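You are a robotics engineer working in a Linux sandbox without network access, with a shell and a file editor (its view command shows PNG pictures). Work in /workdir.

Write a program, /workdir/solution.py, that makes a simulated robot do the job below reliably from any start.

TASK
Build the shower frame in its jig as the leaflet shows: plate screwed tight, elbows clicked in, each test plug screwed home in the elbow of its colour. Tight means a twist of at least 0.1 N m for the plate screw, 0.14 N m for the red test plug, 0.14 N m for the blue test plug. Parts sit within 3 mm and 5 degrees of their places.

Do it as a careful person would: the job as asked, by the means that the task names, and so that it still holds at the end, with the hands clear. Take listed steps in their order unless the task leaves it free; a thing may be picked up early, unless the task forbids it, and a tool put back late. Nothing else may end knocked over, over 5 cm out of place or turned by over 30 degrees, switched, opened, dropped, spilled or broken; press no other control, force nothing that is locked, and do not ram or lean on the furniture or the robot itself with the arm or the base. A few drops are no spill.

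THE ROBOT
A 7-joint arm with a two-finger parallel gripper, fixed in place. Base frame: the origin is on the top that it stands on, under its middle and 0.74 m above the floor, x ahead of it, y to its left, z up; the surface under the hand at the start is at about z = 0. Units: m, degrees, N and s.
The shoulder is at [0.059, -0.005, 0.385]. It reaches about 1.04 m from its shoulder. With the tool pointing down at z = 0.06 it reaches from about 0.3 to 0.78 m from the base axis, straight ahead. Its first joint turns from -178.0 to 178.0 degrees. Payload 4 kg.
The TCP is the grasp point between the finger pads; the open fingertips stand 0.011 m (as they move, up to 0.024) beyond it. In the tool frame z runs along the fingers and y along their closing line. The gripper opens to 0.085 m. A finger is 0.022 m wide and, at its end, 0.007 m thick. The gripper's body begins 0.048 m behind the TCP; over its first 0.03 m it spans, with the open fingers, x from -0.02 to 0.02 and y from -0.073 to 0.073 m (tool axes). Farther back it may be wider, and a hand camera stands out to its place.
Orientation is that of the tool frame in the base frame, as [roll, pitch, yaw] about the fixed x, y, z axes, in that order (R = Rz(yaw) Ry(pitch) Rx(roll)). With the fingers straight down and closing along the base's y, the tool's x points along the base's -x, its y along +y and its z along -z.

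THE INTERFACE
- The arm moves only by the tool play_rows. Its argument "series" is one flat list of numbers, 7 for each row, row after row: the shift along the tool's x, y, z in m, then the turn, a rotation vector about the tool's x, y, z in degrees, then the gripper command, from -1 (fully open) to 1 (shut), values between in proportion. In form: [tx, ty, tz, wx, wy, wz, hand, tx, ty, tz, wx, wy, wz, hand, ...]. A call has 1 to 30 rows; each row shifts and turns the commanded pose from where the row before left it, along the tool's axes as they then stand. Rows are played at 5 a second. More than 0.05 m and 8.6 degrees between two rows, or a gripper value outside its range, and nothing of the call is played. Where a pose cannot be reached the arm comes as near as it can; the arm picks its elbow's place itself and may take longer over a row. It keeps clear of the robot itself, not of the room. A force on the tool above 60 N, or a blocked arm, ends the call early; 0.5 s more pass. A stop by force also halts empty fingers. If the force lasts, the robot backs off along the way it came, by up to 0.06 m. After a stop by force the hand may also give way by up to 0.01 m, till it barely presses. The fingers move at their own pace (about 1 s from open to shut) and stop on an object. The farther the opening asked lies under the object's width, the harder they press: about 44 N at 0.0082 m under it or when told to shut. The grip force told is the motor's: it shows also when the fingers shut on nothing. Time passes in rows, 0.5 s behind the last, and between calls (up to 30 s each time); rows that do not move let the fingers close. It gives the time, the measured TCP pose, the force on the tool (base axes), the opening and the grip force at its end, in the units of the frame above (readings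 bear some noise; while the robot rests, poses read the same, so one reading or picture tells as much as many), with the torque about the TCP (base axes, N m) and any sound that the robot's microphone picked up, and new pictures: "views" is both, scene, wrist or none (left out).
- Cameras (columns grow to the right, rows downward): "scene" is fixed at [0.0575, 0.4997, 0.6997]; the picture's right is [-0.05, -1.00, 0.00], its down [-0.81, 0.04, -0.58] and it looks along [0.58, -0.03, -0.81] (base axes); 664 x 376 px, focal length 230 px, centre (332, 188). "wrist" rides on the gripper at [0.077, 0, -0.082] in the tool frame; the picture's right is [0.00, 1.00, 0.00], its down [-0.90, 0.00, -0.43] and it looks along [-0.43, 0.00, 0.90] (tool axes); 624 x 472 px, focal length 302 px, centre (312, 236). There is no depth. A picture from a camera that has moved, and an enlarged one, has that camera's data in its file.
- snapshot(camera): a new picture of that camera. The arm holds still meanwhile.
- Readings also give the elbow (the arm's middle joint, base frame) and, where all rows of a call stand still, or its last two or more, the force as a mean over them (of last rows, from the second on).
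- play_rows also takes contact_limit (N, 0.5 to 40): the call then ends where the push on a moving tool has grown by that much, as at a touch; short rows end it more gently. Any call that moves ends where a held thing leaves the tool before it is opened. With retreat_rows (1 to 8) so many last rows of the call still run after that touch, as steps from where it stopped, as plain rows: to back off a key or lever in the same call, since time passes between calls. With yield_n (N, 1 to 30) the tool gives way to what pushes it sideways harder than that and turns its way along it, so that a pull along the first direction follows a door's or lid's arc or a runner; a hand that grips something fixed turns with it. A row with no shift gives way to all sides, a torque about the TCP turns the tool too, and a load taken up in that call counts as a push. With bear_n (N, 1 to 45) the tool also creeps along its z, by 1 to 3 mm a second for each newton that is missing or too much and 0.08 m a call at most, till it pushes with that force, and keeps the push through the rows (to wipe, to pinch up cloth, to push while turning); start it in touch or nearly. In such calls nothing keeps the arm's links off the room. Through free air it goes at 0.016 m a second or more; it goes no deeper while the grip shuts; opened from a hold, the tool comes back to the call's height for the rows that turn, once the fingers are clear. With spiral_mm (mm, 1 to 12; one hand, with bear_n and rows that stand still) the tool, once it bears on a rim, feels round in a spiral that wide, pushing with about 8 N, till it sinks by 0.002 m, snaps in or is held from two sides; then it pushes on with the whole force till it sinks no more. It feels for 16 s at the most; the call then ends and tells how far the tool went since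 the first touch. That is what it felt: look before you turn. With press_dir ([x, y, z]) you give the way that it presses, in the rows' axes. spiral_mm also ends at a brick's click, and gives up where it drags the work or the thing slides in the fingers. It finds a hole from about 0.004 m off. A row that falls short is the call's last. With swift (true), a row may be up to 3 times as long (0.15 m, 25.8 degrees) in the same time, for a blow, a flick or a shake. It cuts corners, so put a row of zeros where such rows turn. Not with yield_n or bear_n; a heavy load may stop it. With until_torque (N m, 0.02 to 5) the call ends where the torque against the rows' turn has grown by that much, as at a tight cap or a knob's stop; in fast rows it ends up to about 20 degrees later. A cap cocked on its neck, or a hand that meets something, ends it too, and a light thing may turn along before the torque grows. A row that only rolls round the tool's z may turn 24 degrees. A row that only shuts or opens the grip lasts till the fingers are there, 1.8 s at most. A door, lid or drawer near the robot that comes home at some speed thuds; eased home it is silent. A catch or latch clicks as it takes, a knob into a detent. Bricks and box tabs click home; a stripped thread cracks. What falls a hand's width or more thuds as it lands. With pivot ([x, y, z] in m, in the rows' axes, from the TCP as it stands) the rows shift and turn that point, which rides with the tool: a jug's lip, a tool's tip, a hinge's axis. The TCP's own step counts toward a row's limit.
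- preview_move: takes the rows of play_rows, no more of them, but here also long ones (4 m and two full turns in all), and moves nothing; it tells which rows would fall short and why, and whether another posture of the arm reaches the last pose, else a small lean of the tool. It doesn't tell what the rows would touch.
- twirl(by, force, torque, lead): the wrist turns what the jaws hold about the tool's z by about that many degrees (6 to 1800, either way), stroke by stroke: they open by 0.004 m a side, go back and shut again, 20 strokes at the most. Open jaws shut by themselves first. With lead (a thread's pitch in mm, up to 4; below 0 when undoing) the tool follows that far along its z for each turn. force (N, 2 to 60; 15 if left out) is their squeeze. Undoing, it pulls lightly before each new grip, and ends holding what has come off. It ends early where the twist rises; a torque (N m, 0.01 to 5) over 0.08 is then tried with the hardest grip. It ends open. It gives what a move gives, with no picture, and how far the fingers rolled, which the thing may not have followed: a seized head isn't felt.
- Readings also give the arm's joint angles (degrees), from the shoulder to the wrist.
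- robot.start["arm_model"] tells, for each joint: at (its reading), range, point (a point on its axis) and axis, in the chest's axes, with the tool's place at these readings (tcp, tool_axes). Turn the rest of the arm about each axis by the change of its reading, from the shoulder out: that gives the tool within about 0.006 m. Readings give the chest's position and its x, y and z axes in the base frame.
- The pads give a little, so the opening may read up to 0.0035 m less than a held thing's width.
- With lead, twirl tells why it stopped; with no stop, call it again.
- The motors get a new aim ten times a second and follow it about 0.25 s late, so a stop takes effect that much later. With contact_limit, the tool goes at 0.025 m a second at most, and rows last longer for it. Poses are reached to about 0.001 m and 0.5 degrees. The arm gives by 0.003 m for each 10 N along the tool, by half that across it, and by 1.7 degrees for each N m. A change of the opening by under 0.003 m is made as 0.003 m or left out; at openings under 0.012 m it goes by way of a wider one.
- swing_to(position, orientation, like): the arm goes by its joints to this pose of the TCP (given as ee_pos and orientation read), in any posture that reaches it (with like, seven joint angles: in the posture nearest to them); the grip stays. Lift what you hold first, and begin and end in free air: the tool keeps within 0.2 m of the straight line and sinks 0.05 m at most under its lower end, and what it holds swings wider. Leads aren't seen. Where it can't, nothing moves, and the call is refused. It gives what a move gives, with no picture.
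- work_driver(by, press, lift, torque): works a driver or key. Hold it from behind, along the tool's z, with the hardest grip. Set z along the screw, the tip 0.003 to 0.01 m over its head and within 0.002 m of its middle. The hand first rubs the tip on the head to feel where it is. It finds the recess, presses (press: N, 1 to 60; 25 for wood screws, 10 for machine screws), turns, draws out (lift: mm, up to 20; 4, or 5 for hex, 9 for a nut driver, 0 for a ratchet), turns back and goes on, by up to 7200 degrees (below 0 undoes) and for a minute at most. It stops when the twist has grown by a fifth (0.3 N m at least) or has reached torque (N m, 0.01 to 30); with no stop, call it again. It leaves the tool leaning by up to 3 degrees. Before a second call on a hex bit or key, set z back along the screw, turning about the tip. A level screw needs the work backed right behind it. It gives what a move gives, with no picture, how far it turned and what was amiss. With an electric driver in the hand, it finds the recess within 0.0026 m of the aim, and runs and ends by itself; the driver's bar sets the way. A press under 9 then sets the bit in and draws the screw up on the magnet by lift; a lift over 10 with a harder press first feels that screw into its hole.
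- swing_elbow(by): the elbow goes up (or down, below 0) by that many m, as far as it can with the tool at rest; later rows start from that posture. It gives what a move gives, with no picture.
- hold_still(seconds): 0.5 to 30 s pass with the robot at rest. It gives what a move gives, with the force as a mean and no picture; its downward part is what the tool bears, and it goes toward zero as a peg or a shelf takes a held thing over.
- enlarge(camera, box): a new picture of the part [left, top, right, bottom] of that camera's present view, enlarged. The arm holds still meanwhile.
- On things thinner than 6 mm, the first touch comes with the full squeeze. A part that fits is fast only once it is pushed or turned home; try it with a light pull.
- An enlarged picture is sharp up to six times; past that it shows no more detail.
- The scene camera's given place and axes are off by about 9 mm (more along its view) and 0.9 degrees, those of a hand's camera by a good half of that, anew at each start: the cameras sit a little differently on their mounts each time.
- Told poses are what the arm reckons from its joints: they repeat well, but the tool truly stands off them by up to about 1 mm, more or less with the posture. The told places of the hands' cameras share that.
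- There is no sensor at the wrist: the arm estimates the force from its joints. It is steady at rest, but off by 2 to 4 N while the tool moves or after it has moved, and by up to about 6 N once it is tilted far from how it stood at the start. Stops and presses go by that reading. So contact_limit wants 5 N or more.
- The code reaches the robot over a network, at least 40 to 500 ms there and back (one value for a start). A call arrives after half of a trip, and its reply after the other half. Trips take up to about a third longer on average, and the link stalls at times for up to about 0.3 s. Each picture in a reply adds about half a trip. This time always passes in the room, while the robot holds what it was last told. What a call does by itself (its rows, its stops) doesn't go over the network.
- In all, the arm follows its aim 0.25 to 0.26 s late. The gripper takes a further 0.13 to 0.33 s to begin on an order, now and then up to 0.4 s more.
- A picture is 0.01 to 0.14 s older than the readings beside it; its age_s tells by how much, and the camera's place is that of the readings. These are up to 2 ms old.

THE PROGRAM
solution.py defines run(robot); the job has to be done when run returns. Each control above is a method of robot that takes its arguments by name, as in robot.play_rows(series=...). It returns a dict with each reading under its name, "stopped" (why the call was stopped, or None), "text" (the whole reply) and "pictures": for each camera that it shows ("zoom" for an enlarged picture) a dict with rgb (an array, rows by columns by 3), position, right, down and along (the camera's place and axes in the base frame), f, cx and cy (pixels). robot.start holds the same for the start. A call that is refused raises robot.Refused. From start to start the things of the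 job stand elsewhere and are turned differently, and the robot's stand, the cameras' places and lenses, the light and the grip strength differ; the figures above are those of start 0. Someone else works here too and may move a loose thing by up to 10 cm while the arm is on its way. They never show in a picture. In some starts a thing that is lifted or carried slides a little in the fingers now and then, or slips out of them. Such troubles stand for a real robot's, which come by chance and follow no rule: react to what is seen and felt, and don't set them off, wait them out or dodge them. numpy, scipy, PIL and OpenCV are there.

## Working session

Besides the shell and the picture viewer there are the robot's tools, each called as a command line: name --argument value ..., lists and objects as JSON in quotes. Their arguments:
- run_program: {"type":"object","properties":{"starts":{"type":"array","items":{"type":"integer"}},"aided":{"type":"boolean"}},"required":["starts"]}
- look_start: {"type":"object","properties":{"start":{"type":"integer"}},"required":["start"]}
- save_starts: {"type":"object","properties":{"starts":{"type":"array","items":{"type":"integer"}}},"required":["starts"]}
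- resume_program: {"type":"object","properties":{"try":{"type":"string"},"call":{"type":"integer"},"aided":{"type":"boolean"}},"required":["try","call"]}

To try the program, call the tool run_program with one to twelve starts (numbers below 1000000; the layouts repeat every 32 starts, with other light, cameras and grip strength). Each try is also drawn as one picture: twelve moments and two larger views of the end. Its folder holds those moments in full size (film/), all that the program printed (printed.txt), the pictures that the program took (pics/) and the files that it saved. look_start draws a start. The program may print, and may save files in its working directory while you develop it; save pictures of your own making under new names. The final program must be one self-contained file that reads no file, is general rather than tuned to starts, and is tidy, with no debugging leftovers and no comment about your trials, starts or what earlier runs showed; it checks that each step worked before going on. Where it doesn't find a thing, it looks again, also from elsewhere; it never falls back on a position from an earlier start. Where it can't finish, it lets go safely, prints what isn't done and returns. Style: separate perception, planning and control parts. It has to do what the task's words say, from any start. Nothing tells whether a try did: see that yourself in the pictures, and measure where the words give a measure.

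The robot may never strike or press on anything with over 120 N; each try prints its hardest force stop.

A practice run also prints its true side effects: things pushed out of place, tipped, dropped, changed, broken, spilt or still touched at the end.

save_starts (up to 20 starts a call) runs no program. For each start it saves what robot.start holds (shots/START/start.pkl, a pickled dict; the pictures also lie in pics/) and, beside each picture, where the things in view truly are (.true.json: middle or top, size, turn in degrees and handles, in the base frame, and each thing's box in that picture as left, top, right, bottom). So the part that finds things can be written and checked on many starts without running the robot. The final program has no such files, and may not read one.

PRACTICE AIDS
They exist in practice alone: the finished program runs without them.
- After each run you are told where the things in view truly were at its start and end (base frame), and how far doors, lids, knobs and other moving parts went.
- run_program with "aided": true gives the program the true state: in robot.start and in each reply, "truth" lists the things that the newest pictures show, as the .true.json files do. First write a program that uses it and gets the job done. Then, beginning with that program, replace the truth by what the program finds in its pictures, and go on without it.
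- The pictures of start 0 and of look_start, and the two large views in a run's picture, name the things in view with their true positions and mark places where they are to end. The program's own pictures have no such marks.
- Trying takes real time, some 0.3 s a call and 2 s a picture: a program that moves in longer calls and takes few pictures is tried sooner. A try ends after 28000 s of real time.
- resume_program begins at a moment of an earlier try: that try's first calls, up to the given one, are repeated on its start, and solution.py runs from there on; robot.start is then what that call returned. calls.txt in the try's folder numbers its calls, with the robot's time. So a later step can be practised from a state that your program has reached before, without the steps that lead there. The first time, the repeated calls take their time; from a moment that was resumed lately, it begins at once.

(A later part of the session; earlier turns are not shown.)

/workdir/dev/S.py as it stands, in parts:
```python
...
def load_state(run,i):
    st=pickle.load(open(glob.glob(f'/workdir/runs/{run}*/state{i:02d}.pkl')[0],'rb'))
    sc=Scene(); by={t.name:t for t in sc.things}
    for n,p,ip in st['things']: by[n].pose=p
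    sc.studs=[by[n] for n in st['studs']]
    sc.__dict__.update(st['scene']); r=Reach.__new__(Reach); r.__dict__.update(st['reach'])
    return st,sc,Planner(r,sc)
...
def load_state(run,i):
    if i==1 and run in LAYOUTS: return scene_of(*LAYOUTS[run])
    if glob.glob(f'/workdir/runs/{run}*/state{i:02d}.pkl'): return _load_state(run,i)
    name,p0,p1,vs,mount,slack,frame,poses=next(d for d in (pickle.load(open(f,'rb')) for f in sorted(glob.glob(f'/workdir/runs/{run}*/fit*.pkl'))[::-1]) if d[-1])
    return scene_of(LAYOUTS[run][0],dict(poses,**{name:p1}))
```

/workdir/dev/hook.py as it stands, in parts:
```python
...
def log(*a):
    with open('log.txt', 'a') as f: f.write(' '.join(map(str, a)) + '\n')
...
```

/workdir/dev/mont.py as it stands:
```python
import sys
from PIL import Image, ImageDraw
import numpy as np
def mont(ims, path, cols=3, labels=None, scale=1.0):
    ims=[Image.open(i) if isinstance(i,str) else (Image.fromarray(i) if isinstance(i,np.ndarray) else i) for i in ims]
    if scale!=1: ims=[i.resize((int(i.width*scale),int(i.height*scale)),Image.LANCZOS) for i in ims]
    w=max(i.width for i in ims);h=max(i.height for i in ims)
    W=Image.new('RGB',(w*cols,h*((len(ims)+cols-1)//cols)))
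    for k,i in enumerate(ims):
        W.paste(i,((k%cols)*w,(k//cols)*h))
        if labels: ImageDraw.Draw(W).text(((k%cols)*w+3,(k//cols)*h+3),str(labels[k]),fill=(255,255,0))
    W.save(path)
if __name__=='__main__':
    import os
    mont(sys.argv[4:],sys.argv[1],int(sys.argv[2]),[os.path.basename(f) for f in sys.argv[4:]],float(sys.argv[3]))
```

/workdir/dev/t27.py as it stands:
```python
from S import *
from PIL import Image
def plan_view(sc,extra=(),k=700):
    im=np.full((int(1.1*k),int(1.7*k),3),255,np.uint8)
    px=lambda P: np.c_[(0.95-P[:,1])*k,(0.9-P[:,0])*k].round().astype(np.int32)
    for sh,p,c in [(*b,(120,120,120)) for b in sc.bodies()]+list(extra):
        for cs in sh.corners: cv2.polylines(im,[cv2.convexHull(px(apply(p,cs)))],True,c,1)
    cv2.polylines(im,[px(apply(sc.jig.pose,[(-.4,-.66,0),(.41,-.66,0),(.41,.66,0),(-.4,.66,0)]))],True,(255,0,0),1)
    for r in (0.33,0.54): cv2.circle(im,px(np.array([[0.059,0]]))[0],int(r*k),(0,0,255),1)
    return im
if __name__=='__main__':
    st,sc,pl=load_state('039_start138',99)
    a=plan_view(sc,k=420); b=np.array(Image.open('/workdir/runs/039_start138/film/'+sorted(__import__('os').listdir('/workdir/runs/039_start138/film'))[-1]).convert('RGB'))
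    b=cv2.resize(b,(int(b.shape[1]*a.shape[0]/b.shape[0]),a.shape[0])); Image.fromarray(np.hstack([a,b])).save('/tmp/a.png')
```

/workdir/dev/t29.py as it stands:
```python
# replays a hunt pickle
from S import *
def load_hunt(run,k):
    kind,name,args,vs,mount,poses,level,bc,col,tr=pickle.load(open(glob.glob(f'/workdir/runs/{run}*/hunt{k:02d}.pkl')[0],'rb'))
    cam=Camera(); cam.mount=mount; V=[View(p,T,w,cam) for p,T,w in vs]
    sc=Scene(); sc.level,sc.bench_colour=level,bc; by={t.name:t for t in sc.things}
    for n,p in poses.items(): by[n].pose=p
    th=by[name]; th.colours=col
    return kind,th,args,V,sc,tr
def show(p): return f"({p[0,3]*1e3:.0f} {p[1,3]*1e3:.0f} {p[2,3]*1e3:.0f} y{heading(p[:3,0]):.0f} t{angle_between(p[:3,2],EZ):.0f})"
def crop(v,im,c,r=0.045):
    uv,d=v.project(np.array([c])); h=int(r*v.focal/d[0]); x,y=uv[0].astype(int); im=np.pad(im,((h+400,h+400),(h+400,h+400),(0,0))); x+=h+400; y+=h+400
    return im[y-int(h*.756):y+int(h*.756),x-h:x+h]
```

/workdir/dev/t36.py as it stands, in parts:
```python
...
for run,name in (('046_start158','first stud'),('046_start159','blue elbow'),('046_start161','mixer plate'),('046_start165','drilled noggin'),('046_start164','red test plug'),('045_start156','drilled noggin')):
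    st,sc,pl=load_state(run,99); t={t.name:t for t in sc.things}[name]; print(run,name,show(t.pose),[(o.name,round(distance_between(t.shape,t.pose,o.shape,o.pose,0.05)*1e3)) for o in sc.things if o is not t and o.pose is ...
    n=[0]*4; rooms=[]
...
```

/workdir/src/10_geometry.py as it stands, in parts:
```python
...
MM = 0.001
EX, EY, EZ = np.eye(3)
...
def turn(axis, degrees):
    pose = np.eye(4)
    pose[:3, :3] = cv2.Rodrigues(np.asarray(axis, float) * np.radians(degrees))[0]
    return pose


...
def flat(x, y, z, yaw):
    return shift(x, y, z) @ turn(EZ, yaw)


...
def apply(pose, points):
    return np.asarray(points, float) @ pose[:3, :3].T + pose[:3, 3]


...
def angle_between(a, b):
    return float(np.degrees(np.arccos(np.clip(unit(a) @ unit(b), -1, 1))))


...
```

```bash
cd /workdir/dev && cat >> S.py <<'E'
def state_at_end(run):
    import re
    st,sc,pl=load_state(run,99); by={t.name:t for t in sc.things}
    if glob.glob(f'/workdir/runs/{run}*/state99.pkl'): return st,sc,pl
    s=open(f'/workdir/runs/{run}/log.txt').read(); s=s[s.rindex('\n==='):]
    for n,x,y,z,w,t,m in re.findall(r' hunt ([a-z ]+?) [(FN].*?\n found \((\S+) (\S+) (\S+) y(\S+) t(\S+)\) middle \[(.*?)\]',s,re.S):
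        th=by[n]; m=np.array(m.split(),float)*MM; c=np.mean(th.shape.bounds,axis=0)
        P=[flat(float(x)*MM,float(y)*MM,float(z)*MM,float(w))@turn(EY,p)@turn(EX,r) for p in range(-40,41,1) for r in range(0,360,2)]
        th.pose=min(P,key=lambda p:np.linalg.norm(apply(p,c)-m)*1e3+abs(angle_between(p[:3,2],EZ)-float(t))/2)
    return st,sc,pl
E
sed -i 's/load_state(run,99)/state_at_end(run)/' t36.py; OMP_NUM_THREADS=1 python t36.py
```

```text
046_start158 first stud (471 492 20 y81 t90) [('second stud', 15)]
    [138, 90, 30, 0] [-3.38 -2.34 -2.34  0.95  0.95]
046_start159 blue elbow (358 -133 18 y165 t96) []
    [548, 332, 211, 0] [25. 25. 25. 25. 25.]
046_start161 mixer plate (451 215 18 y-93 t179) [('jig', -3), ('drilled noggin', 40), ('first stud', 21), ('screw stand', 28)]
    [84, 84, 24, 0] [-6.73 -6.59 -6.59 -5.79 -5.79]
046_start165 drilled noggin (319 486 2 y0 t0) [('leaflet', 39), ('clip noggin', 4)]
    [126, 126, 90, 0] [-2.99 -2.87 -2.87 -2.2  -2.2 ]
046_start164 red test plug (356 174 100 y-171 t97) [('drilled noggin', 3), ('mixer plate', 0), ('blue elbow', 25)]
    [168, 112, 88, 0] [-2.53 -2.23 -2.23 -1.92 -1.92]
045_start156 drilled noggin (538 238 39 y-90 t150) [('leaflet', -2), ('clip noggin', 14), ('screw stand', 38), ('mixer plate', 0)]
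    [126, 90, 75, 0] [-44.01 -43.96 -43.96 -43.87 -43.87]
```

```bash
cd /workdir; wc -l src/*.py dev/*.py | tail -80; ls
```

```text
   116 src/42_grasps.py
   110 src/50_control.py
   386 src/60_skills.py
   373 src/70_job.py
    28 dev/D.py
     6 dev/F.py
    63 dev/S.py
    17 dev/_e.py
    62 dev/ba0.py
    11 dev/build.py
    21 dev/drill.py
    13 dev/e1.py
    40 dev/e10.py
    34 dev/e11.py
    67 dev/e12.py
     4 dev/e13.py
    28 dev/e14.py
     9 dev/e15.py
    11 dev/e16.py
    23 dev/e2.py
    30 dev/e3.py
    39 dev/e4.py
    24 dev/e5.py
    16 dev/e6.py
    18 dev/e7.py
    17 dev/e8.py
    28 dev/e9.py
     9 dev/ed.py
    62 dev/fake.py
   109 dev/hook.py
    18 dev/inject.py
    35 dev/kin0.py
    51 dev/lib0.py
    62 dev/m1.py
    29 dev/m2.py
    33 dev/m3.py
    25 dev/m4.py
    15 dev/mont.py
    99 dev/p0.py
    16 dev/st.py
    18 dev/t1.py
    18 dev/t10.py
     7 dev/t11.py
    15 dev/t12.py
    11 dev/t13.py
     8 dev/t14.py
     5 dev/t15.py
    12 dev/t16.py
    10 dev/t17.py
    15 dev/t18.py
    17 dev/t19.py
    12 dev/t2.py
    18 dev/t20.py
    10 dev/t21.py
    12 dev/t22.py
    22 dev/t23.py
     9 dev/t24.py
     8 dev/t25.py
    15 dev/t26.py
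    14 dev/t27.py
    33 dev/t28.py
    13 dev/t29.py
    12 dev/t3.py
    11 dev/t30.py
    19 dev/t31.py
    11 dev/t32.py
     6 dev/t33.py
     9 dev/t34.py
    17 dev/t35.py
    17 dev/t36.py
    11 dev/t3b.py
    11 dev/t4.py
    26 dev/t5.py
    18 dev/t6.py
    15 dev/t7.py
    13 dev/t7b.py
    15 dev/t8.py
     4 dev/t9.py
    21 dev/x1.py
  4145 total
dev
pics
runs
shots
solution.py
src
start0
```

```bash
cd /workdir; cat src/40_planning.py
```

```text
# =============================================================================
# Planning: what the arm can reach, what the hand would hit, and ways between poses
# =============================================================================

FULL_OPENING = 0.085


def paced(poses, step):
    """Rows along a chain of poses that start and end gently, at most step metres each."""
    costs = [1e-9]
    for a, b in zip(poses, poses[1:]):
        distance, angle = gap(a, b)
        rolled = angle_between(a[:3, 2], b[:3, 2]) < 0.05 and distance < 0.01 * MM
        costs.append(max(distance / step, angle / (16 if rolled else min(8, 300 * step)), 1e-9))
    marks = np.cumsum(costs)
    count = int(np.ceil(marks[-1] + 2))
    speed = np.minimum(1, np.minimum(np.arange(count) + 1, count - np.arange(count)) / 3)
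    rows = []
    for mark in np.cumsum(speed) / speed.sum() * marks[-1]:
        i = int(np.clip(np.searchsorted(marks, mark), 1, len(poses) - 1))
        rows.append(blend(poses[i - 1], poses[i], np.clip(1 - (marks[i] - mark) / costs[i], 0, 1)))
    return rows


class Reach:
    """The arm as two links between the shoulder and the wrist, and the hand beyond that."""

    def __init__(self, start):
        model = start["arm_model"]
        points = np.array(model["point"]) + start["chest position"]
        self.shoulder = np.r_[points[0, :2], points[1, 2]]
        self.upper = np.linalg.norm(points[3] - points[1])
        self.fore = np.linalg.norm(points[5] - points[3])
        self.hand = np.linalg.norm(np.array(model["tcp"]) - model["point"][5])

    def azimuth(self, point):
        return heading(point - self.shoulder)

    def polar(self, radius, azimuth, height, roll=0.0, lean=(0.0, 0.0)):
        """A pose as the first joint sees it. The hand points down, but for a lean round the radius and across it."""
        return (flat(*self.shoulder[:2], height, azimuth) @ twist([radius, 0, 0, *np.radians(lean), 0])
                @ tool_down((0, 0, 0), roll))

    def at_radius(self, pose, radius):
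        outward = (pose[:3, 3] - self.shoulder) * (1, 1, 0)
        return shift(*(radius * unit(outward) - outward)) @ pose

    def pose_of(self, joints):
        """About the pose of the tool at some joint angles."""
        pose = shift(*self.shoulder) @ turn(EZ, joints[0])
        for length, bend, spin in zip((self.upper, self.fore, self.hand), joints[1::2], joints[2::2]):
            pose = pose @ turn(EY, bend) @ shift(z=length) @ turn(EZ, -spin)
        return pose @ turn(EZ, 180)

    def posture(self, pose, like=None):
        """About the joint angles for a pose with the elbow up, and the places of elbow and wrist; None out of reach.

        The wrist has two ways to stand: it takes the one nearer to like, or else the one farther from its ends.
        """
        wrist = pose[:3, 3] - self.hand * pose[:3, 2]
        offset = wrist - self.shoulder
        span = np.linalg.norm(offset)
        cosine = (span ** 2 - self.upper ** 2 - self.fore ** 2) / (2 * self.upper * self.fore)
        if not np.cos(np.radians(142)) < cosine < np.cos(np.radians(16)):
            return None
        fold = np.arccos(cosine)
        lean = np.arccos(offset[2] / span) - np.arctan2(self.fore * np.sin(fold), self.upper + self.fore * cosine)
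        upper = turn(EZ, heading(offset)) @ turn(EY, np.degrees(lean))
        hand = inv(upper @ turn(EY, np.degrees(fold))) @ pose @ turn(EZ, 180)
        side, bend = heading(hand[:3, 2]), np.degrees(np.arccos(np.clip(hand[2, 2], -1, 1)))
        roll = heading((turn(EY, -bend) @ turn(EZ, -side) @ hand)[:3, 0])
        ways = wrap(np.array([(-side, bend, -roll), (180 - side, -bend, 180 - roll)]))
        way = ways[np.abs(ways - (0 if like is None else like[4:])).max(1).argmin()]
        joints = np.r_[heading(offset), np.degrees(lean), 0, np.degrees(fold), way]
        return joints, self.shoulder + self.upper * upper[:3, 2], wrist

    def carry_on(self, joints, poses):
        """The joint angles to which some come as the tool goes along a chain of poses."""
        for pose in sampled(poses)[1:]:
            joints = self.posture(pose, joints)[0]
        return joints

    def sweep(self, a, b):
        """The poses that the tool passes as the joints go evenly from one set of angles to another."""
        return [self.pose_of(joints) for joints in np.linspace(a, b, 2 + int(np.abs(b - a) @ (4, 4, 2, 3, 2, 2, 1) / 12))]

    def detours(self, a, b):
        """Chains of joint angles from one set to another: by way of other radii, or with the arm drawn up."""
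        for radius in (0.42, 0.34, 0.5):
            stops = [self.posture(self.at_radius(self.pose_of(end), radius), end) for end in (a, b)]
            if all(stops):
                yield [a, stops[0][0], stops[1][0], b]
        for lean in (12, 0, -12):
            yield [a, *(np.r_[self.azimuth(self.pose_of(end)[:3, 3]), lean, 0, 134, end[4], np.clip(end[5], -25, 25), end[6]]
                        for end in (a, b)), b]

    def hops(self, a, b):
        """Joint angles at which to pause between two sets, so that the tool neither sags nor swings wide."""
        points = np.array([pose[:3, 3] for pose in self.sweep(a, b)])
        if (np.linalg.norm(points - np.linspace(points[0], points[-1], len(points)), axis=1).max() < 0.12
                and points[:, 2].min() > points[[0, -1], 2].min() - 0.03):
            return [b]
        return self.hops(a, (a + b) / 2) + self.hops((a + b) / 2, b)

    def strain(self, pose, leeway=0):
        """How awkward a pose is: about 0 if easy, 1 if near a limit, infinite if past one by over leeway degrees."""
        posture = self.posture(pose)
        if posture is None:
            return np.inf
        azimuth, _, _, fold, side, bend, roll = posture[0]
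        winding = max(abs(wrap(side + roll)), abs(side), abs(roll))
        if max(winding - 160, abs(bend) - 108, -150 - azimuth, azimuth - 115) > leeway:
            return np.inf
        return float(ramp(winding, 90, 160) ** 2 * 3 + ramp(fold, 135, 142) + ramp(fold, 40, 16)
                     + ramp(abs(bend), 85, 108) + ramp(abs(np.sin(np.radians(side)) * bend), 25, 80)
                     + 2 * ramp(abs(azimuth + 10), 85, 125))


def distance_between(shape, pose, other, other_pose, horizon):
    """About the gap between two shapes, or the horizon if it is wider than that."""
    nearest = horizon
    for a, b, relative in ((shape, other, inv(other_pose) @ pose), (other, shape, inv(pose) @ other_pose)):
        points = apply(relative, a.probes)
        low, high = b.bounds
        if np.any(points.min(0) > high + horizon) or np.any(points.max(0) < low - horizon):
            return horizon
        points = points[np.all((points > low - horizon) & (points < high + horizon), axis=1)]
        if len(points):
            nearest = min(nearest, b.distance(points).min())
    return nearest


class Planner:
    """Chooses grasps, places to look from and ways, among the things of the scene."""

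    HORIZON, SWING_ROOM = 0.025, 0.02

    def __init__(self, reach, scene):
        self.reach, self.scene = reach, scene
        self.failed = []

    def clearance(self, tool, opening, load=None, ignore=(), bench=True):
        """The least gap from the hand, its load and the forearm to all that isn't ignored."""
        scene, posture = self.scene, self.reach.posture(tool)
        if posture is None:
            return -np.inf
        moving = [(hand_shape(round(opening, 3), True), tool)]
        if load:
            moving.append((load.thing.shape, tool @ load.hold))
        standing = scene.bodies(*ignore, load and load.thing)
        if scene.jig.pose is not None:
            standing.append((scene.room, scene.jig.pose))
        gaps = [distance_between(*a, *b, self.HORIZON) for a in moving for b in standing]
        forearm = np.linspace(posture[1], posture[2], 6)
        gaps += [(shape.distance(apply(inv(pose), forearm)) - np.linspace(swing, 0.06, 6)).min() for shape, pose in standing
                 for other, swing in ((scene.room, 0.12), (scene.leaflet.shape, 0.06)) if shape is other]
        if bench:
            gaps += [apply(pose, shape.probes)[:, 2].min() - scene.level for shape, pose in moving]
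        return min(gaps)

    def is_free(self, poses, margin, *state, **options):
        return (all(np.isfinite(self.reach.strain(pose, 6)) for pose in poses[1:])
                and all(self.clearance(pose, *state, **options) >= margin for pose in poses))

    def cruising_height(self, tool, opening, load):
        """The height of the TCP at which the hand and its load pass over anything loose on the bench."""
        lowest = apply(tool, hand_shape(round(opening, 3), True).probes)[:, 2].min()
        if load:
            lowest = min(lowest, apply(tool @ load.hold, load.thing.shape.probes)[:, 2].min())
        return self.scene.level + 0.085 + tool[2, 3] - lowest

    def climb(self, pose, height, *state):
        """A chain of poses from a pose up to a height and into the clear, if need be out from under something."""
        top = shift(z=max(0, height - pose[2, 3])) @ pose
        margin = min(self.clearance(pose, *state) - 1 * MM, 3 * MM)
        outward = unit(pose[:3, 3] * (1, 1, 0))
        for aside in (0, 0.02, 0.04, 0.07, -0.03, -0.06, -0.1):
            for first in ((0.005, 0.025, height) if aside else (0,)):
                low = shift(z=min(first, top[2, 3] - pose[2, 3])) @ pose
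                chain = [pose, low, shift(*(aside * outward)) @ low, shift(*(aside * outward)) @ top]
                if self.clearance(chain[-1], *state) > 8 * MM and self.is_free(sampled(chain), margin, *state):
                    return chain
        return None

    def route(self, start, joints, goal, *state):
        """A free way for the hand: a chain of poses up, joint angles to swing through, and a chain of poses on.

        Swings are less exact than rows, so a narrow way is given as poses throughout.
        """
        reach = self.reach
        floor = max(self.cruising_height(pose, *state) for pose in (start, goal))
        margin = min(0.015, *(self.clearance(pose, *state) - 1 * MM for pose in (start, goal)))
        if np.all(np.less(gap(start, goal), (0.06, 20))) and self.goes_straight(joints, start, goal, margin, *state):
            return [start], [], [start, goal]
        narrow, needed = None, 4 * MM
        for rise, direct in sorted(itertools.product((0, 0.02, 0.04, 0.07, 0.1, 0.15, 0.22), (True, False)),
                                   key=lambda option: option[0] - 0.11 * option[1]):
            up, down = self.climb(start, floor + rise, *state), self.climb(goal, floor + rise, *state)
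            if up is None or down is None or reach.posture(goal) is None:
                continue
            ends = reach.carry_on(joints, up), reach.carry_on(reach.posture(goal)[0], down)
            for stops in [ends] if direct else reach.detours(*ends):
                arcs = [reach.sweep(a, b) for a, b in zip(stops, stops[1:])]
                drift = np.linspace((up[-1] - arcs[0][0])[:3, 3], 0, len(arcs[0]))
                arc = [shift(*off) @ pose for off, pose in zip(drift, arcs[0])] + sum(arcs[1:], [])
                room = self.room_along(arc, needed, *state)
                if room >= self.SWING_ROOM:
                    return up, [hop for a, b in zip(stops, stops[1:]) for hop in reach.hops(a, b)], down[::-1]
                if room >= needed:
                    narrow, needed = (up, [], up[-1:] + arc[1:-1] + down[::-1]), min(room + 4 * MM, self.SWING_ROOM)
            if narrow is None and not direct and self.goes_straight(ends[0], up[-1], down[-1], needed, *state):
                narrow = up, [], up[-1:] + down[::-1]
        if narrow is None:
            raise NoWay("found no free way for the hand")
        return narrow

    def goes_straight(self, joints, start, goal, margin, *state):
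        """Whether the straight way between two poses is free and doesn't wind the wrist up."""
        return (self.is_free(sampled([start, goal]), margin, *state)
                and np.abs(self.reach.carry_on(joints, [start, goal])[4:]).max() < 160)

    def room_along(self, poses, needed, *state):
        """The least clearance along a way at cruising height; 0 if it sinks under that or lacks what is needed."""
        if any(pose[2, 3] < self.cruising_height(pose, *state) - 0.015 for pose in poses):
            return 0
        gaps = list(itertools.takewhile(lambda room: room >= needed, (self.clearance(pose, *state) for pose in poses)))
        return min(gaps) if len(gaps) == len(poses) else 0

    def viewpoints(self, point, distance, near, mount):
        """Poses from which the camera sees a point from above, those nearest to a given pose first."""
        options = []
        azimuth = self.reach.azimuth(point)
        leans = ((0, 0), (0, -20), (0, 20), (0, -40), (24, 0), (-24, 0))
        for roll, lean in itertools.product(range(-120, 121, 30), leans):
            tool = self.reach.polar(0.4, azimuth, 0, roll, lean)
            tool[:3, 3] = point - tool[:3, :3] @ (mount[:3, 3] + distance * turn(EY, -17)[:3, 2])
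            cost = self.effort(tool) + np.hypot(*lean) / 25 + gap(near, tool)[1] / 120
            options.append((cost, len(options), tool))
        return (tool for cost, _, tool in sorted(options)
                if np.isfinite(cost) and self.clearance(tool, FULL_OPENING) > 0.015)

    def effort(self, tool):
        """How awkward it is to work at a pose and to rise from it; more so where the like has failed before."""
        if tool[2, 2] > -0.28:
            return np.inf
        failures = sum(gap(tool, other)[0] < 8 * MM and np.abs(np.diag(inv(other) @ tool)[:3]).min() > 0.985
                       for other in self.failed)
        return max(self.reach.strain(tool), min(3, 0.5 * self.reach.strain(shift(z=0.08) @ tool))) + 2 * failures

    def choose(self, thing, grasps, seats, limit=np.inf):
        """The easiest grasp with which a thing can be taken and put on one of its seats: (grasp, seat, opening)."""
        options = []
        for grasp in grasps:
            cost = grasp.cost + self.effort(grasp.on(thing))
            if cost < limit:
                options += [(cost + self.effort(seat @ grasp.tool), len(options) + i, grasp, seat)
                            for i, seat in enumerate(seats)]
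        best, rooms = None, {}
        for cost, _, grasp, seat in sorted(options):
            if cost >= limit:
                break
            for spare in grasp.spares:
                opening = min(grasp.width + 2 * spare, FULL_OPENING)
                if (id(grasp), spare) not in rooms:
                    rooms[id(grasp), spare] = self.room_for(thing, grasp.on(thing), grasp.width, opening)
                room = rooms[id(grasp), spare]
                if room > 0.7 * MM:
                    room = min(room, self.room_for(thing, seat @ grasp.tool, grasp.width, min(opening, grasp.width + 8 * MM)))
                total = cost + 3 * ramp(min(room, spare), 5 * MM, 0) ** 2
                if room > 0.7 * MM and total < limit:
                    best, limit = (grasp, seat, opening), total
        return best

    def release(self, thing, grasp):
        """How to let a thing go so that it ends as upright as may be: a cost, its pose over z = 0, and which way ends up."""
        shape, back, sides = thing.shape, -grasp.tool[:3, 2], grasp.tool[:3, :2].T
        leans = np.radians(np.arange(0, 73, 6))[:, None, None]
        across = unit(np.vstack([sides, -sides, EZ - back * back[2] + 1e-4 * sides[1]]))
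        ups = (np.cos(leans) * back + np.sin(leans) * across).reshape(-1, 3)
        ups = np.vstack([ups, EZ]) if angle_between(back, EZ) < 72 else ups
        ups = thing.pose[2:3, :3] if thing in self.scene.screws else ups
        ends = shape.toppled(unit(ups + 0.15 * unit(back - ups * (ups @ back)[:, None] + 1e-6)))
        hand = apply(grasp.tool, hand_shape(round(min(grasp.width + 10 * MM, FULL_OPENING), 3), True).probes)
        feet = (shape.probes @ ups.T).min(0)
        falls = np.maximum(0, feet - (hand @ ups.T).min(0))
        left, tips, leaning = (np.degrees(np.arccos(cosine.clip(-1, 1))) for cosine in (ends[:, 2], (ends * ups).sum(1), ups @ back))
        costs = ((left > 15) * (2 + left / 12) + tips / 25 + falls / 0.01 + ((ups @ shape.filling.mean(0) - feet) / 0.036) ** 2
                 + (leaning / 50) ** 2 + (ups @ sides[1]) ** 2)
        best = costs.argmin()
        return costs[best], shift(z=falls[best] - feet[best]) @ stood_on(ups[best]), ends[best]

    def rightings(self, thing, up):
        """The best few grasps with which to go on righting a thing that lies on the bench with a direction upward."""
        foot, options = (thing.shape.probes @ up).min(), []
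        for grasp in tumbled_grasps(thing.name):
            lean = angle_between(up, -grasp.tool[:3, 2])
            if lean < 52 and (apply(grasp.tool, hand_shape(round(grasp.width, 3), True).probes) @ up).min() > foot:
                options.append((self.release(thing, grasp)[0] + grasp.cost + (lean / 50) ** 2, len(options), grasp))
        return [grasp for cost, _, grasp in sorted(options)[:8] if cost < min(options)[0] + 2]

    def places_to_release(self, thing, grasp):
        """Poses over free bench at which to let a thing go, so that it ends on its foot or can be righted from there."""
        _, released, up = self.release(thing, grasp)
        needs = [[grasp]]
        if angle_between(up, EZ) > 15 and thing not in self.scene.screws:
            rested = stood_on(released[:3, :3] @ up) @ released
            rested[:2, 3] += (apply(released, thing.shape.filling) - apply(rested, thing.shape.filling)).mean(0)[:2]
            rested[2, 3] -= apply(rested, thing.shape.probes)[:, 2].min()
            needs.append([then._replace(tool=inv(released) @ rested @ then.tool) for then in self.rightings(thing, up)])
        return self.clear_spots(thing, released, [grasps for grasps in needs if grasps], thing.middle)

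    def way_to_clear(self, thing):
        """A grasp with which a badly lying thing can be taken to free bench, and the places for it there."""
        options = []
        for grasp in tumbled_grasps(thing.name):
            tool = grasp.on(thing)
            if tool[2, 2] < -0.55 and np.isfinite(self.effort(tool)):
                cost = self.release(thing, grasp)[0] + grasp.cost + self.effort(tool) + 2 * (1 + tool[2, 2])
                options.append((cost, len(options), grasp))
        for room, (_, _, grasp) in itertools.product((2.5 * MM, 0.7 * MM), sorted(options)):
            tool = grasp.on(thing)
            for spare in grasp.spares:
                opening = min(grasp.width + 2 * spare, FULL_OPENING)
                if self.straddles(thing, tool, grasp.width, opening) and self.room_for(thing, tool, grasp.width, opening) > room:
                    grasp = grasp._replace(spares=[spare])
                    spots = self.places_to_release(thing, grasp)
                    if spots:
                        return grasp, spots
                    break
        raise Trouble(f"found no way to take the {thing.name}")

    def straddles(self, thing, tool, width, opening):
        """Whether the hand gets round a thing and closes on it with nothing but the pads."""
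        return all(distance_between(hand_shape(round(wide, 3), True), shift(*rise * way_out(tool)) @ tool,
                                    thing.shape, thing.pose, 5 * MM) > MM
                   for rise, wide in ((0, width + 4 * MM), (0, opening), (0.012, opening), (0.03, opening)))

    def clear_spots(self, thing, resting, needs, near):
        """Places on free bench for a thing in its resting pose, close to it and a point.

        Each of the needs is a list of grasps, of which one has to be possible there.
        """
        def has_room(pose, grasp, room):
            tool, opening = pose @ grasp.tool, min(grasp.width + 0.02, FULL_OPENING)
            return self.effort(tool) < 0.08 / room and self.room_for(thing, tool, grasp.width, opening) > 0.6 * room

        scene, options = self.scene, []
        resting = shift(*-apply(resting, thing.shape.filling.mean(0))[:2]) @ resting
        spots = np.array([thing.middle] + [apply(turn(EZ, azimuth), (radius, 0, 0)) + self.reach.shoulder
                                           for radius in np.arange(0.28, 0.66, 0.06)
                                           for azimuth in np.arange(-100, 100, 3.2 / radius)])[:, :2]
        for spot, yaw in itertools.product(spots[scene.vacant(spots, thing, margin=0.05)], range(0, 360, 30)):
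            pose = flat(*spot, scene.level, self.reach.azimuth(np.r_[spot, 0]) + yaw) @ resting
            if scene.vacant(apply(pose, thing.shape.filling)[:, :2], thing, margin=0.04).all():
                way = np.linalg.norm(pose[:3, 3] - thing.middle) + np.linalg.norm(pose[:3, 3] - near)
                effort = sum(min(self.effort(pose @ grasp.tool) for grasp in grasps[:3]) for grasps in needs)
                options.append((2 * way + effort, len(options), pose))
        for room in (0.035, 0.02, 0.008):
            free = (pose for cost, _, pose in sorted(options) if cost < 0.16 / room
                    and all(distance_between(thing.shape, pose, *body, room) >= room for body in scene.bodies(thing))
                    and all(any(has_room(pose, grasp, room) for grasp in grasps) for grasps in needs))
            free = list(itertools.islice(free, 6))
            if free:
                break
        return free

    def room_for(self, thing, tool, width, opening):
        """The least gap round the fingers as they come down to a pose and close."""
        if apply(tool, hand_shape(round(width, 3), True).probes)[:, 2].min() < self.scene.level - 2.5 * MM:
            return -np.inf
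        return min(self.clearance(shift(*rise * way_out(tool)) @ tool, wide, ignore=[thing], bench=False)
                   for rise, wide in ((0, opening), (0, width), (0.015, opening), (0.04, opening), (0.08, opening)))


def sampled(chain):
    """Poses close enough together along a chain to check it for collisions."""
    poses = chain[:1]
    for a, b in zip(chain, chain[1:]):
        count = int(np.ceil(max(gap(a, b)[0] / 0.015, gap(a, b)[1] / 5) - 1e-6))
        poses += [blend(a, b, (i + 1) / count) for i in range(count)]
    return poses
```

```bash
cd /workdir; cat src/42_grasps.py src/50_control.py
```

```text
Load = collections.namedtuple("Load", "thing hold width")


class Grasp(collections.namedtuple("Grasp", "tool width spares cost rough askew", defaults=[False, np.eye(4)])):
    """The tool's pose in a thing's axes. The hand may come askew to that; closing then tips the thing into line."""

    def on(self, thing):
        return thing.pose @ self.tool @ self.askew


def pinches(spots, width, leans=(0,), spares=(10, 6, 3.5)):
    """Grasps in a thing's axes that close across it. A spot is (x, y, z of the fingertips, yaw, cost)."""
    grasps = []
    for (x, y, z, yaw, cost), flip, lean in itertools.product(spots, (0, 180), leans):
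        sine = np.sin(np.radians(lean))
        tips = flat(x * MM, y * MM, z * MM, yaw + flip) @ shift(-9 * MM * sine, 0, 8 * MM * abs(sine))
        tool = tips @ turn(EY, lean) @ tool_down((0, 0, fingertip(width * MM)), 0)
        grasps.append(Grasp(tool, width * MM, [spare * MM for spare in spares], cost + abs(lean) / 25))
    return grasps


def or_askew(grasps):
    """The grasps, and the same with the hand tipped sideways, away from something that stands close by."""
    def tipped(grasp, degrees):
        tips = shift(z=fingertip(grasp.width) - 6 * MM)
        return grasp._replace(askew=tips @ turn(EX, degrees) @ inv(tips), cost=grasp.cost + abs(degrees) / 4,
                              spares=[grasp.spares[-1] + abs(degrees) / 8 * MM])

    return grasps + [tipped(grasp, degrees) for grasp in grasps for degrees in (7, -7, 13, -13)]


LEANS = (0, 12, -12, 24, -24, 36, -36)


def stud_grasps():
    return or_askew(pinches([(0, 0, 38, 0, 0), (0, 0, 46, 0, 0.7)], 38, LEANS))


def noggin_grasps():
    return or_askew(pinches([(0, 0, 7, 0, 0), (0, 0, 18, 0, 0.7), (20, 0, 7, 0, 1), (-20, 0, 7, 0, 1)], 45, LEANS))


def plate_grasps():
    across = pinches([(0, 0, 4, 0, 0), (15, 0, 4, 0, 0.5), (-15, 0, 4, 0, 0.5)], 52, LEANS, (8, 4, 2.5))
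    flanges = pinches([(0, 24.9, 5, 0, 1), (0, -24.9, 5, 0, 1.3)], 2.2, LEANS, (8, 6))
    return across + flanges


def slanted_screw_grasps():
    """The pads' lower corners take a lying screw's head, so that the shank stands out well before the tips."""
    grasps, depth = [], 3 * MM
    for slant, cost in ((50, 0), (46, 0.4), (42, 1)):
        sine, cosine = np.sin(np.radians(slant)), np.cos(np.radians(slant))
        aside = 11 * MM + (depth * cosine - 5.6 * MM) / sine
        tool = (shift(z=1.7 * MM) @ turn(EY, slant - 79) @ tool_down((0, 0, 0), 180)
                @ shift(aside, 0, depth - fingertip(11 * MM)))
        grasps.append(Grasp(tool, 11 * MM, (5 * MM, 3 * MM), cost))
    return grasps


def upright_screw_grasps(yaws):
    return pinches([(0, 0, -2.7, yaw, 0) for yaw in yaws], 11, spares=(4, 3))


def lying_screw_grasps():
    """From above: across the head, or else roughly, closing in any direction on whatever comes between the pads."""
    grasps = pinches([(x, 0, -5.4, 0, abs(x - 1.5) / 10) for x in (1.5, -5, 8)], 11, (0, 15, -15, 30, -30), (5, 3, 2))
    for yaw, aside in itertools.product(range(15, 180, 15), (0, -3, 3, -6, 6, -9, 9)):
        sine, cosine = np.sin(np.radians(yaw)), np.cos(np.radians(yaw))
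        outline = np.array([(4, 4), (4, -4), (0, 5.4), (0, -5.4), (-16, 2.5), (-16, -2.5)]) @ (-sine, cosine)
        along, across = np.mean([outline.min(), outline.max()]), aside - 4 * cosine
        spot = across * cosine - along * sine, across * sine + along * cosine, -5.4, yaw, 1.5 + (aside / 8) ** 2
        grasps += [grasp._replace(rough=True) for grasp in pinches([spot], np.ptp(outline), (0, 20, -20), (4, 2))]
    return [grasp._replace(tool=turn(EY, -79) @ grasp.tool) for grasp in grasps]


def elbow_grasps():
    return pinches([(90, 0, 4, 0, 0), (72, 0, 4, 0, 0.5), (50, 0, 4, 0, 1)], 15, LEANS)


def plug_grasps():
    return pinches([(0, 0, 18, 0, 0)], 9.6, LEANS) + pinches([(0, 0, 13, 90, 0.3)], 33.4, LEANS, (7, 4))


def all_round(centre, axis, width, depths, cost=0.0):
    """Grasps that close along an axis through a centre, from all sides, the fingertips at depths beyond it."""
    across = shift(*np.multiply(centre, MM)) @ inv(stood_on(np.array(axis, float))) @ turn(EX, 90)
    return [Grasp(frame @ turn(EY, side) @ shift(z=depth * MM - fingertip(width * MM)), width * MM,
                  (8 * MM, 4 * MM), cost + (depths[0] - depth) / 12) for side in range(0, 360, 15) for depth in depths
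            for frame in (across, across @ turn(EX, 180))]


@functools.cache
def tumbled_grasps(name):
    """Grasps for a part that may lie on any side."""
    def round_part(centre, axis, width, depths, cost=0.0):
        return [grasp for angle in range(0, 180, 20)
                for grasp in all_round(centre, turn(axis, angle)[:3, :3] @ EY, width, depths, cost)]

    if "stud" in name:
        return (all_round((0, 0, 31), EY, 38, (4, -6, -16)) + all_round((0, 0, 31.5), EZ, 63, (8, 0, -7))
                + [grasp for y in (0, -8, 8) for grasp in all_round((0, y, 55), EX, 74, (-2, -5), 0.5)])
    if "noggin" in name:
        return [grasp for x in (0, -25, 25) for axis, width in ((EY, 45), (EZ, 32))
                for grasp in all_round((x, 0, 16), axis, width, (6, -1, -7), abs(x) / 25)]
    if "plate" in name:
        return all_round((0, 0, 10), EY, 52, (6, 0)) + [
            grasp for y in (-24.9, 24.9)
            for grasp in all_round((0, y, 11), EY, 2.2, (6, 2), 0.5) + all_round((0, y, 9.5), EZ, 19, (12, 6), 1)]
    if "elbow" in name:
        return ([grasp for x in (90, 60, 120) for grasp in round_part((x, 0, 14), EX, 15, (8, 4), abs(x - 90) / 40)]
                + round_part((0, 0, 30), EZ, 27.6, (6, 0), 1.5))
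    return (all_round((0, 0, 28), EY, 9.6, (8, 2)) + all_round((0, 0, 27), EX, 33.4, (8, 2))
            + round_part((0, 0, 14.4), EZ, 32, (8, 3), 0.5))


# =============================================================================
# Control: the arm, the fingers and the hand's camera
# =============================================================================

class Arm:
    """Turns poses into rows and keeps the newest readings."""

    def __init__(self, robot):
        self.robot = robot
        self.order, self.heard = -1.0, []
        self._note(robot.start)
        self.aim = self.pose

    def follow(self, poses, rest=0, wary=True, **options):
        """Plays a row for each pose and then still rows. Tells whether the arm got through."""
        poses = list(poses)
        poses += (poses[-1:] or [self.aim]) * rest
        for first in range(0, len(poses), 30):
            series, chain = [], [self.aim]
            for pose in poses[first:first + 30]:
                step = inv(self.aim) @ pose
                along, about = step[:3, 3].round(4), np.degrees(rotvec(step)).round(2)
                self.aim = self.aim @ twist([*along, *np.radians(about)])
                series += [*along, *about, self.order]
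                chain.append(self.aim)
            self._note(self.robot.play_rows(series=[float(v) for v in series], **options))
            if wary and "leant on" in self.reply["text"]:
                self.aim = nearest_on(chain, self.pose)
                passed = np.argmin([np.dot(gap(pose, self.aim), (1, MM)) for pose in chain])
                self.follow(paced([self.aim, *chain[passed::-1]], 0.03), wary=False)
                raise Trouble("the arm touched something and has backed off")
            distance, angle = gap(self.aim, self.pose)
            if self.stopped or distance > 8 * MM or angle > 3:
                self.aim = self.pose if "measured one" in (self.stopped or "") else nearest_on(chain, self.pose)
                return False
        return True

    def move(self, goal, step=0.04, rest=0, **options):
        """Goes to a pose in a straight line."""
        return self.follow(paced([self.aim, goal], step), rest, **options)

    def swing(self, goal, joints):
        """Goes to a pose by the joints, into the posture nearest to the given one. Tells whether it got there."""
        angles = Rotation.from_matrix(goal[:3, :3]).as_euler("xyz", degrees=True)
        self.call("swing_to", position=goal[:3, 3].tolist(), orientation=angles.tolist(), like=joints.tolist())
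        if self.stopped or gap(goal, self.pose)[0] > 8 * MM:
            return False
        self.aim = goal
        return True

    def roll(self, degrees, rate=22.5, rest=0, **options):
        """Turns the hand about its fingers, clockwise as seen from behind, by rate degrees a row at most."""
        count = max(1, int(np.ceil(abs(degrees) / rate)))
        return self.follow([self.aim @ turn(EZ, degrees * (i + 1) / count) for i in range(count)], rest, **options)

    def bear(self, force):
        """Pushes along the fingers with a force for a moment."""
        self.call("play_rows", series=[0, 0, 0, 0, 0, 0, self.order] * 7, bear_n=force)

    def trust_readings(self):
        """At rest in free air, draws the reckoned aim towards the pose that is read."""
        share = np.clip(gap(self.aim, self.pose)[0] / (1.5 * MM), 0.25, 0.9)
        position = blend(self.aim, self.pose, share)[:3, 3]
        self.aim = blend(self.aim, self.pose, 0.3)
        self.aim[:3, 3] = position

    def settle(self, goal):
        """Goes to a pose in free air, a second time if it lands beside it."""
        for _ in range(3):
            self.move(goal, 0.008, rest=1)
            self.trust_readings()
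            if np.hypot(*(goal - self.pose)[:2, 3]) < 0.7 * MM:
                return

    def grip(self, opening):
        order = float(np.clip(1 - 2 * opening / FULL_OPENING, -1, 1))
        if order != self.order or abs(opening - self.opening) > 2 * MM:
            self.order = order
            self.follow([], rest=1)

    def call(self, control, **arguments):
        """Uses a control that moves the arm by itself."""
        self._note(getattr(self.robot, control)(**arguments))
        self.aim = self.pose

    def picture(self, box=None):
        reply = self.robot.snapshot(camera="wrist") if box is None else self.robot.enlarge(camera="wrist", box=box)
        self._listen(reply)
        return reply["pictures"]["wrist" if box is None else "zoom"]

    def _listen(self, reply):
        self.heard += re.findall("[a-z]+", str(reply.get("heard", "")))

    def _note(self, reply):
        self.reply = reply
        self.pose = shift(*reply["ee_pos"])
        self.pose[:3, :3] = Rotation.from_euler("xyz", reply["orientation"], degrees=True).as_matrix()
        self.opening, self.joints = reply["gripper_width"], np.array(reply["joint angles"], float)
        self.force = np.array(reply.get("mean force", reply["force"]))
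        self.stopped = reply.get("stopped")
        self._listen(reply)


def nearest_on(chain, pose):
    """Where on a chain of commanded poses the arm has stopped, or its own pose if that is far off."""
    options = [blend(a, b, share) for a, b in zip(chain, chain[1:]) for share in np.linspace(0, 1, 9)]
    best = min(options, key=lambda option: np.dot(gap(option, pose), (1, MM)))
    return best if np.dot(gap(best, pose), (1, MM)) < 5 * MM else pose
```

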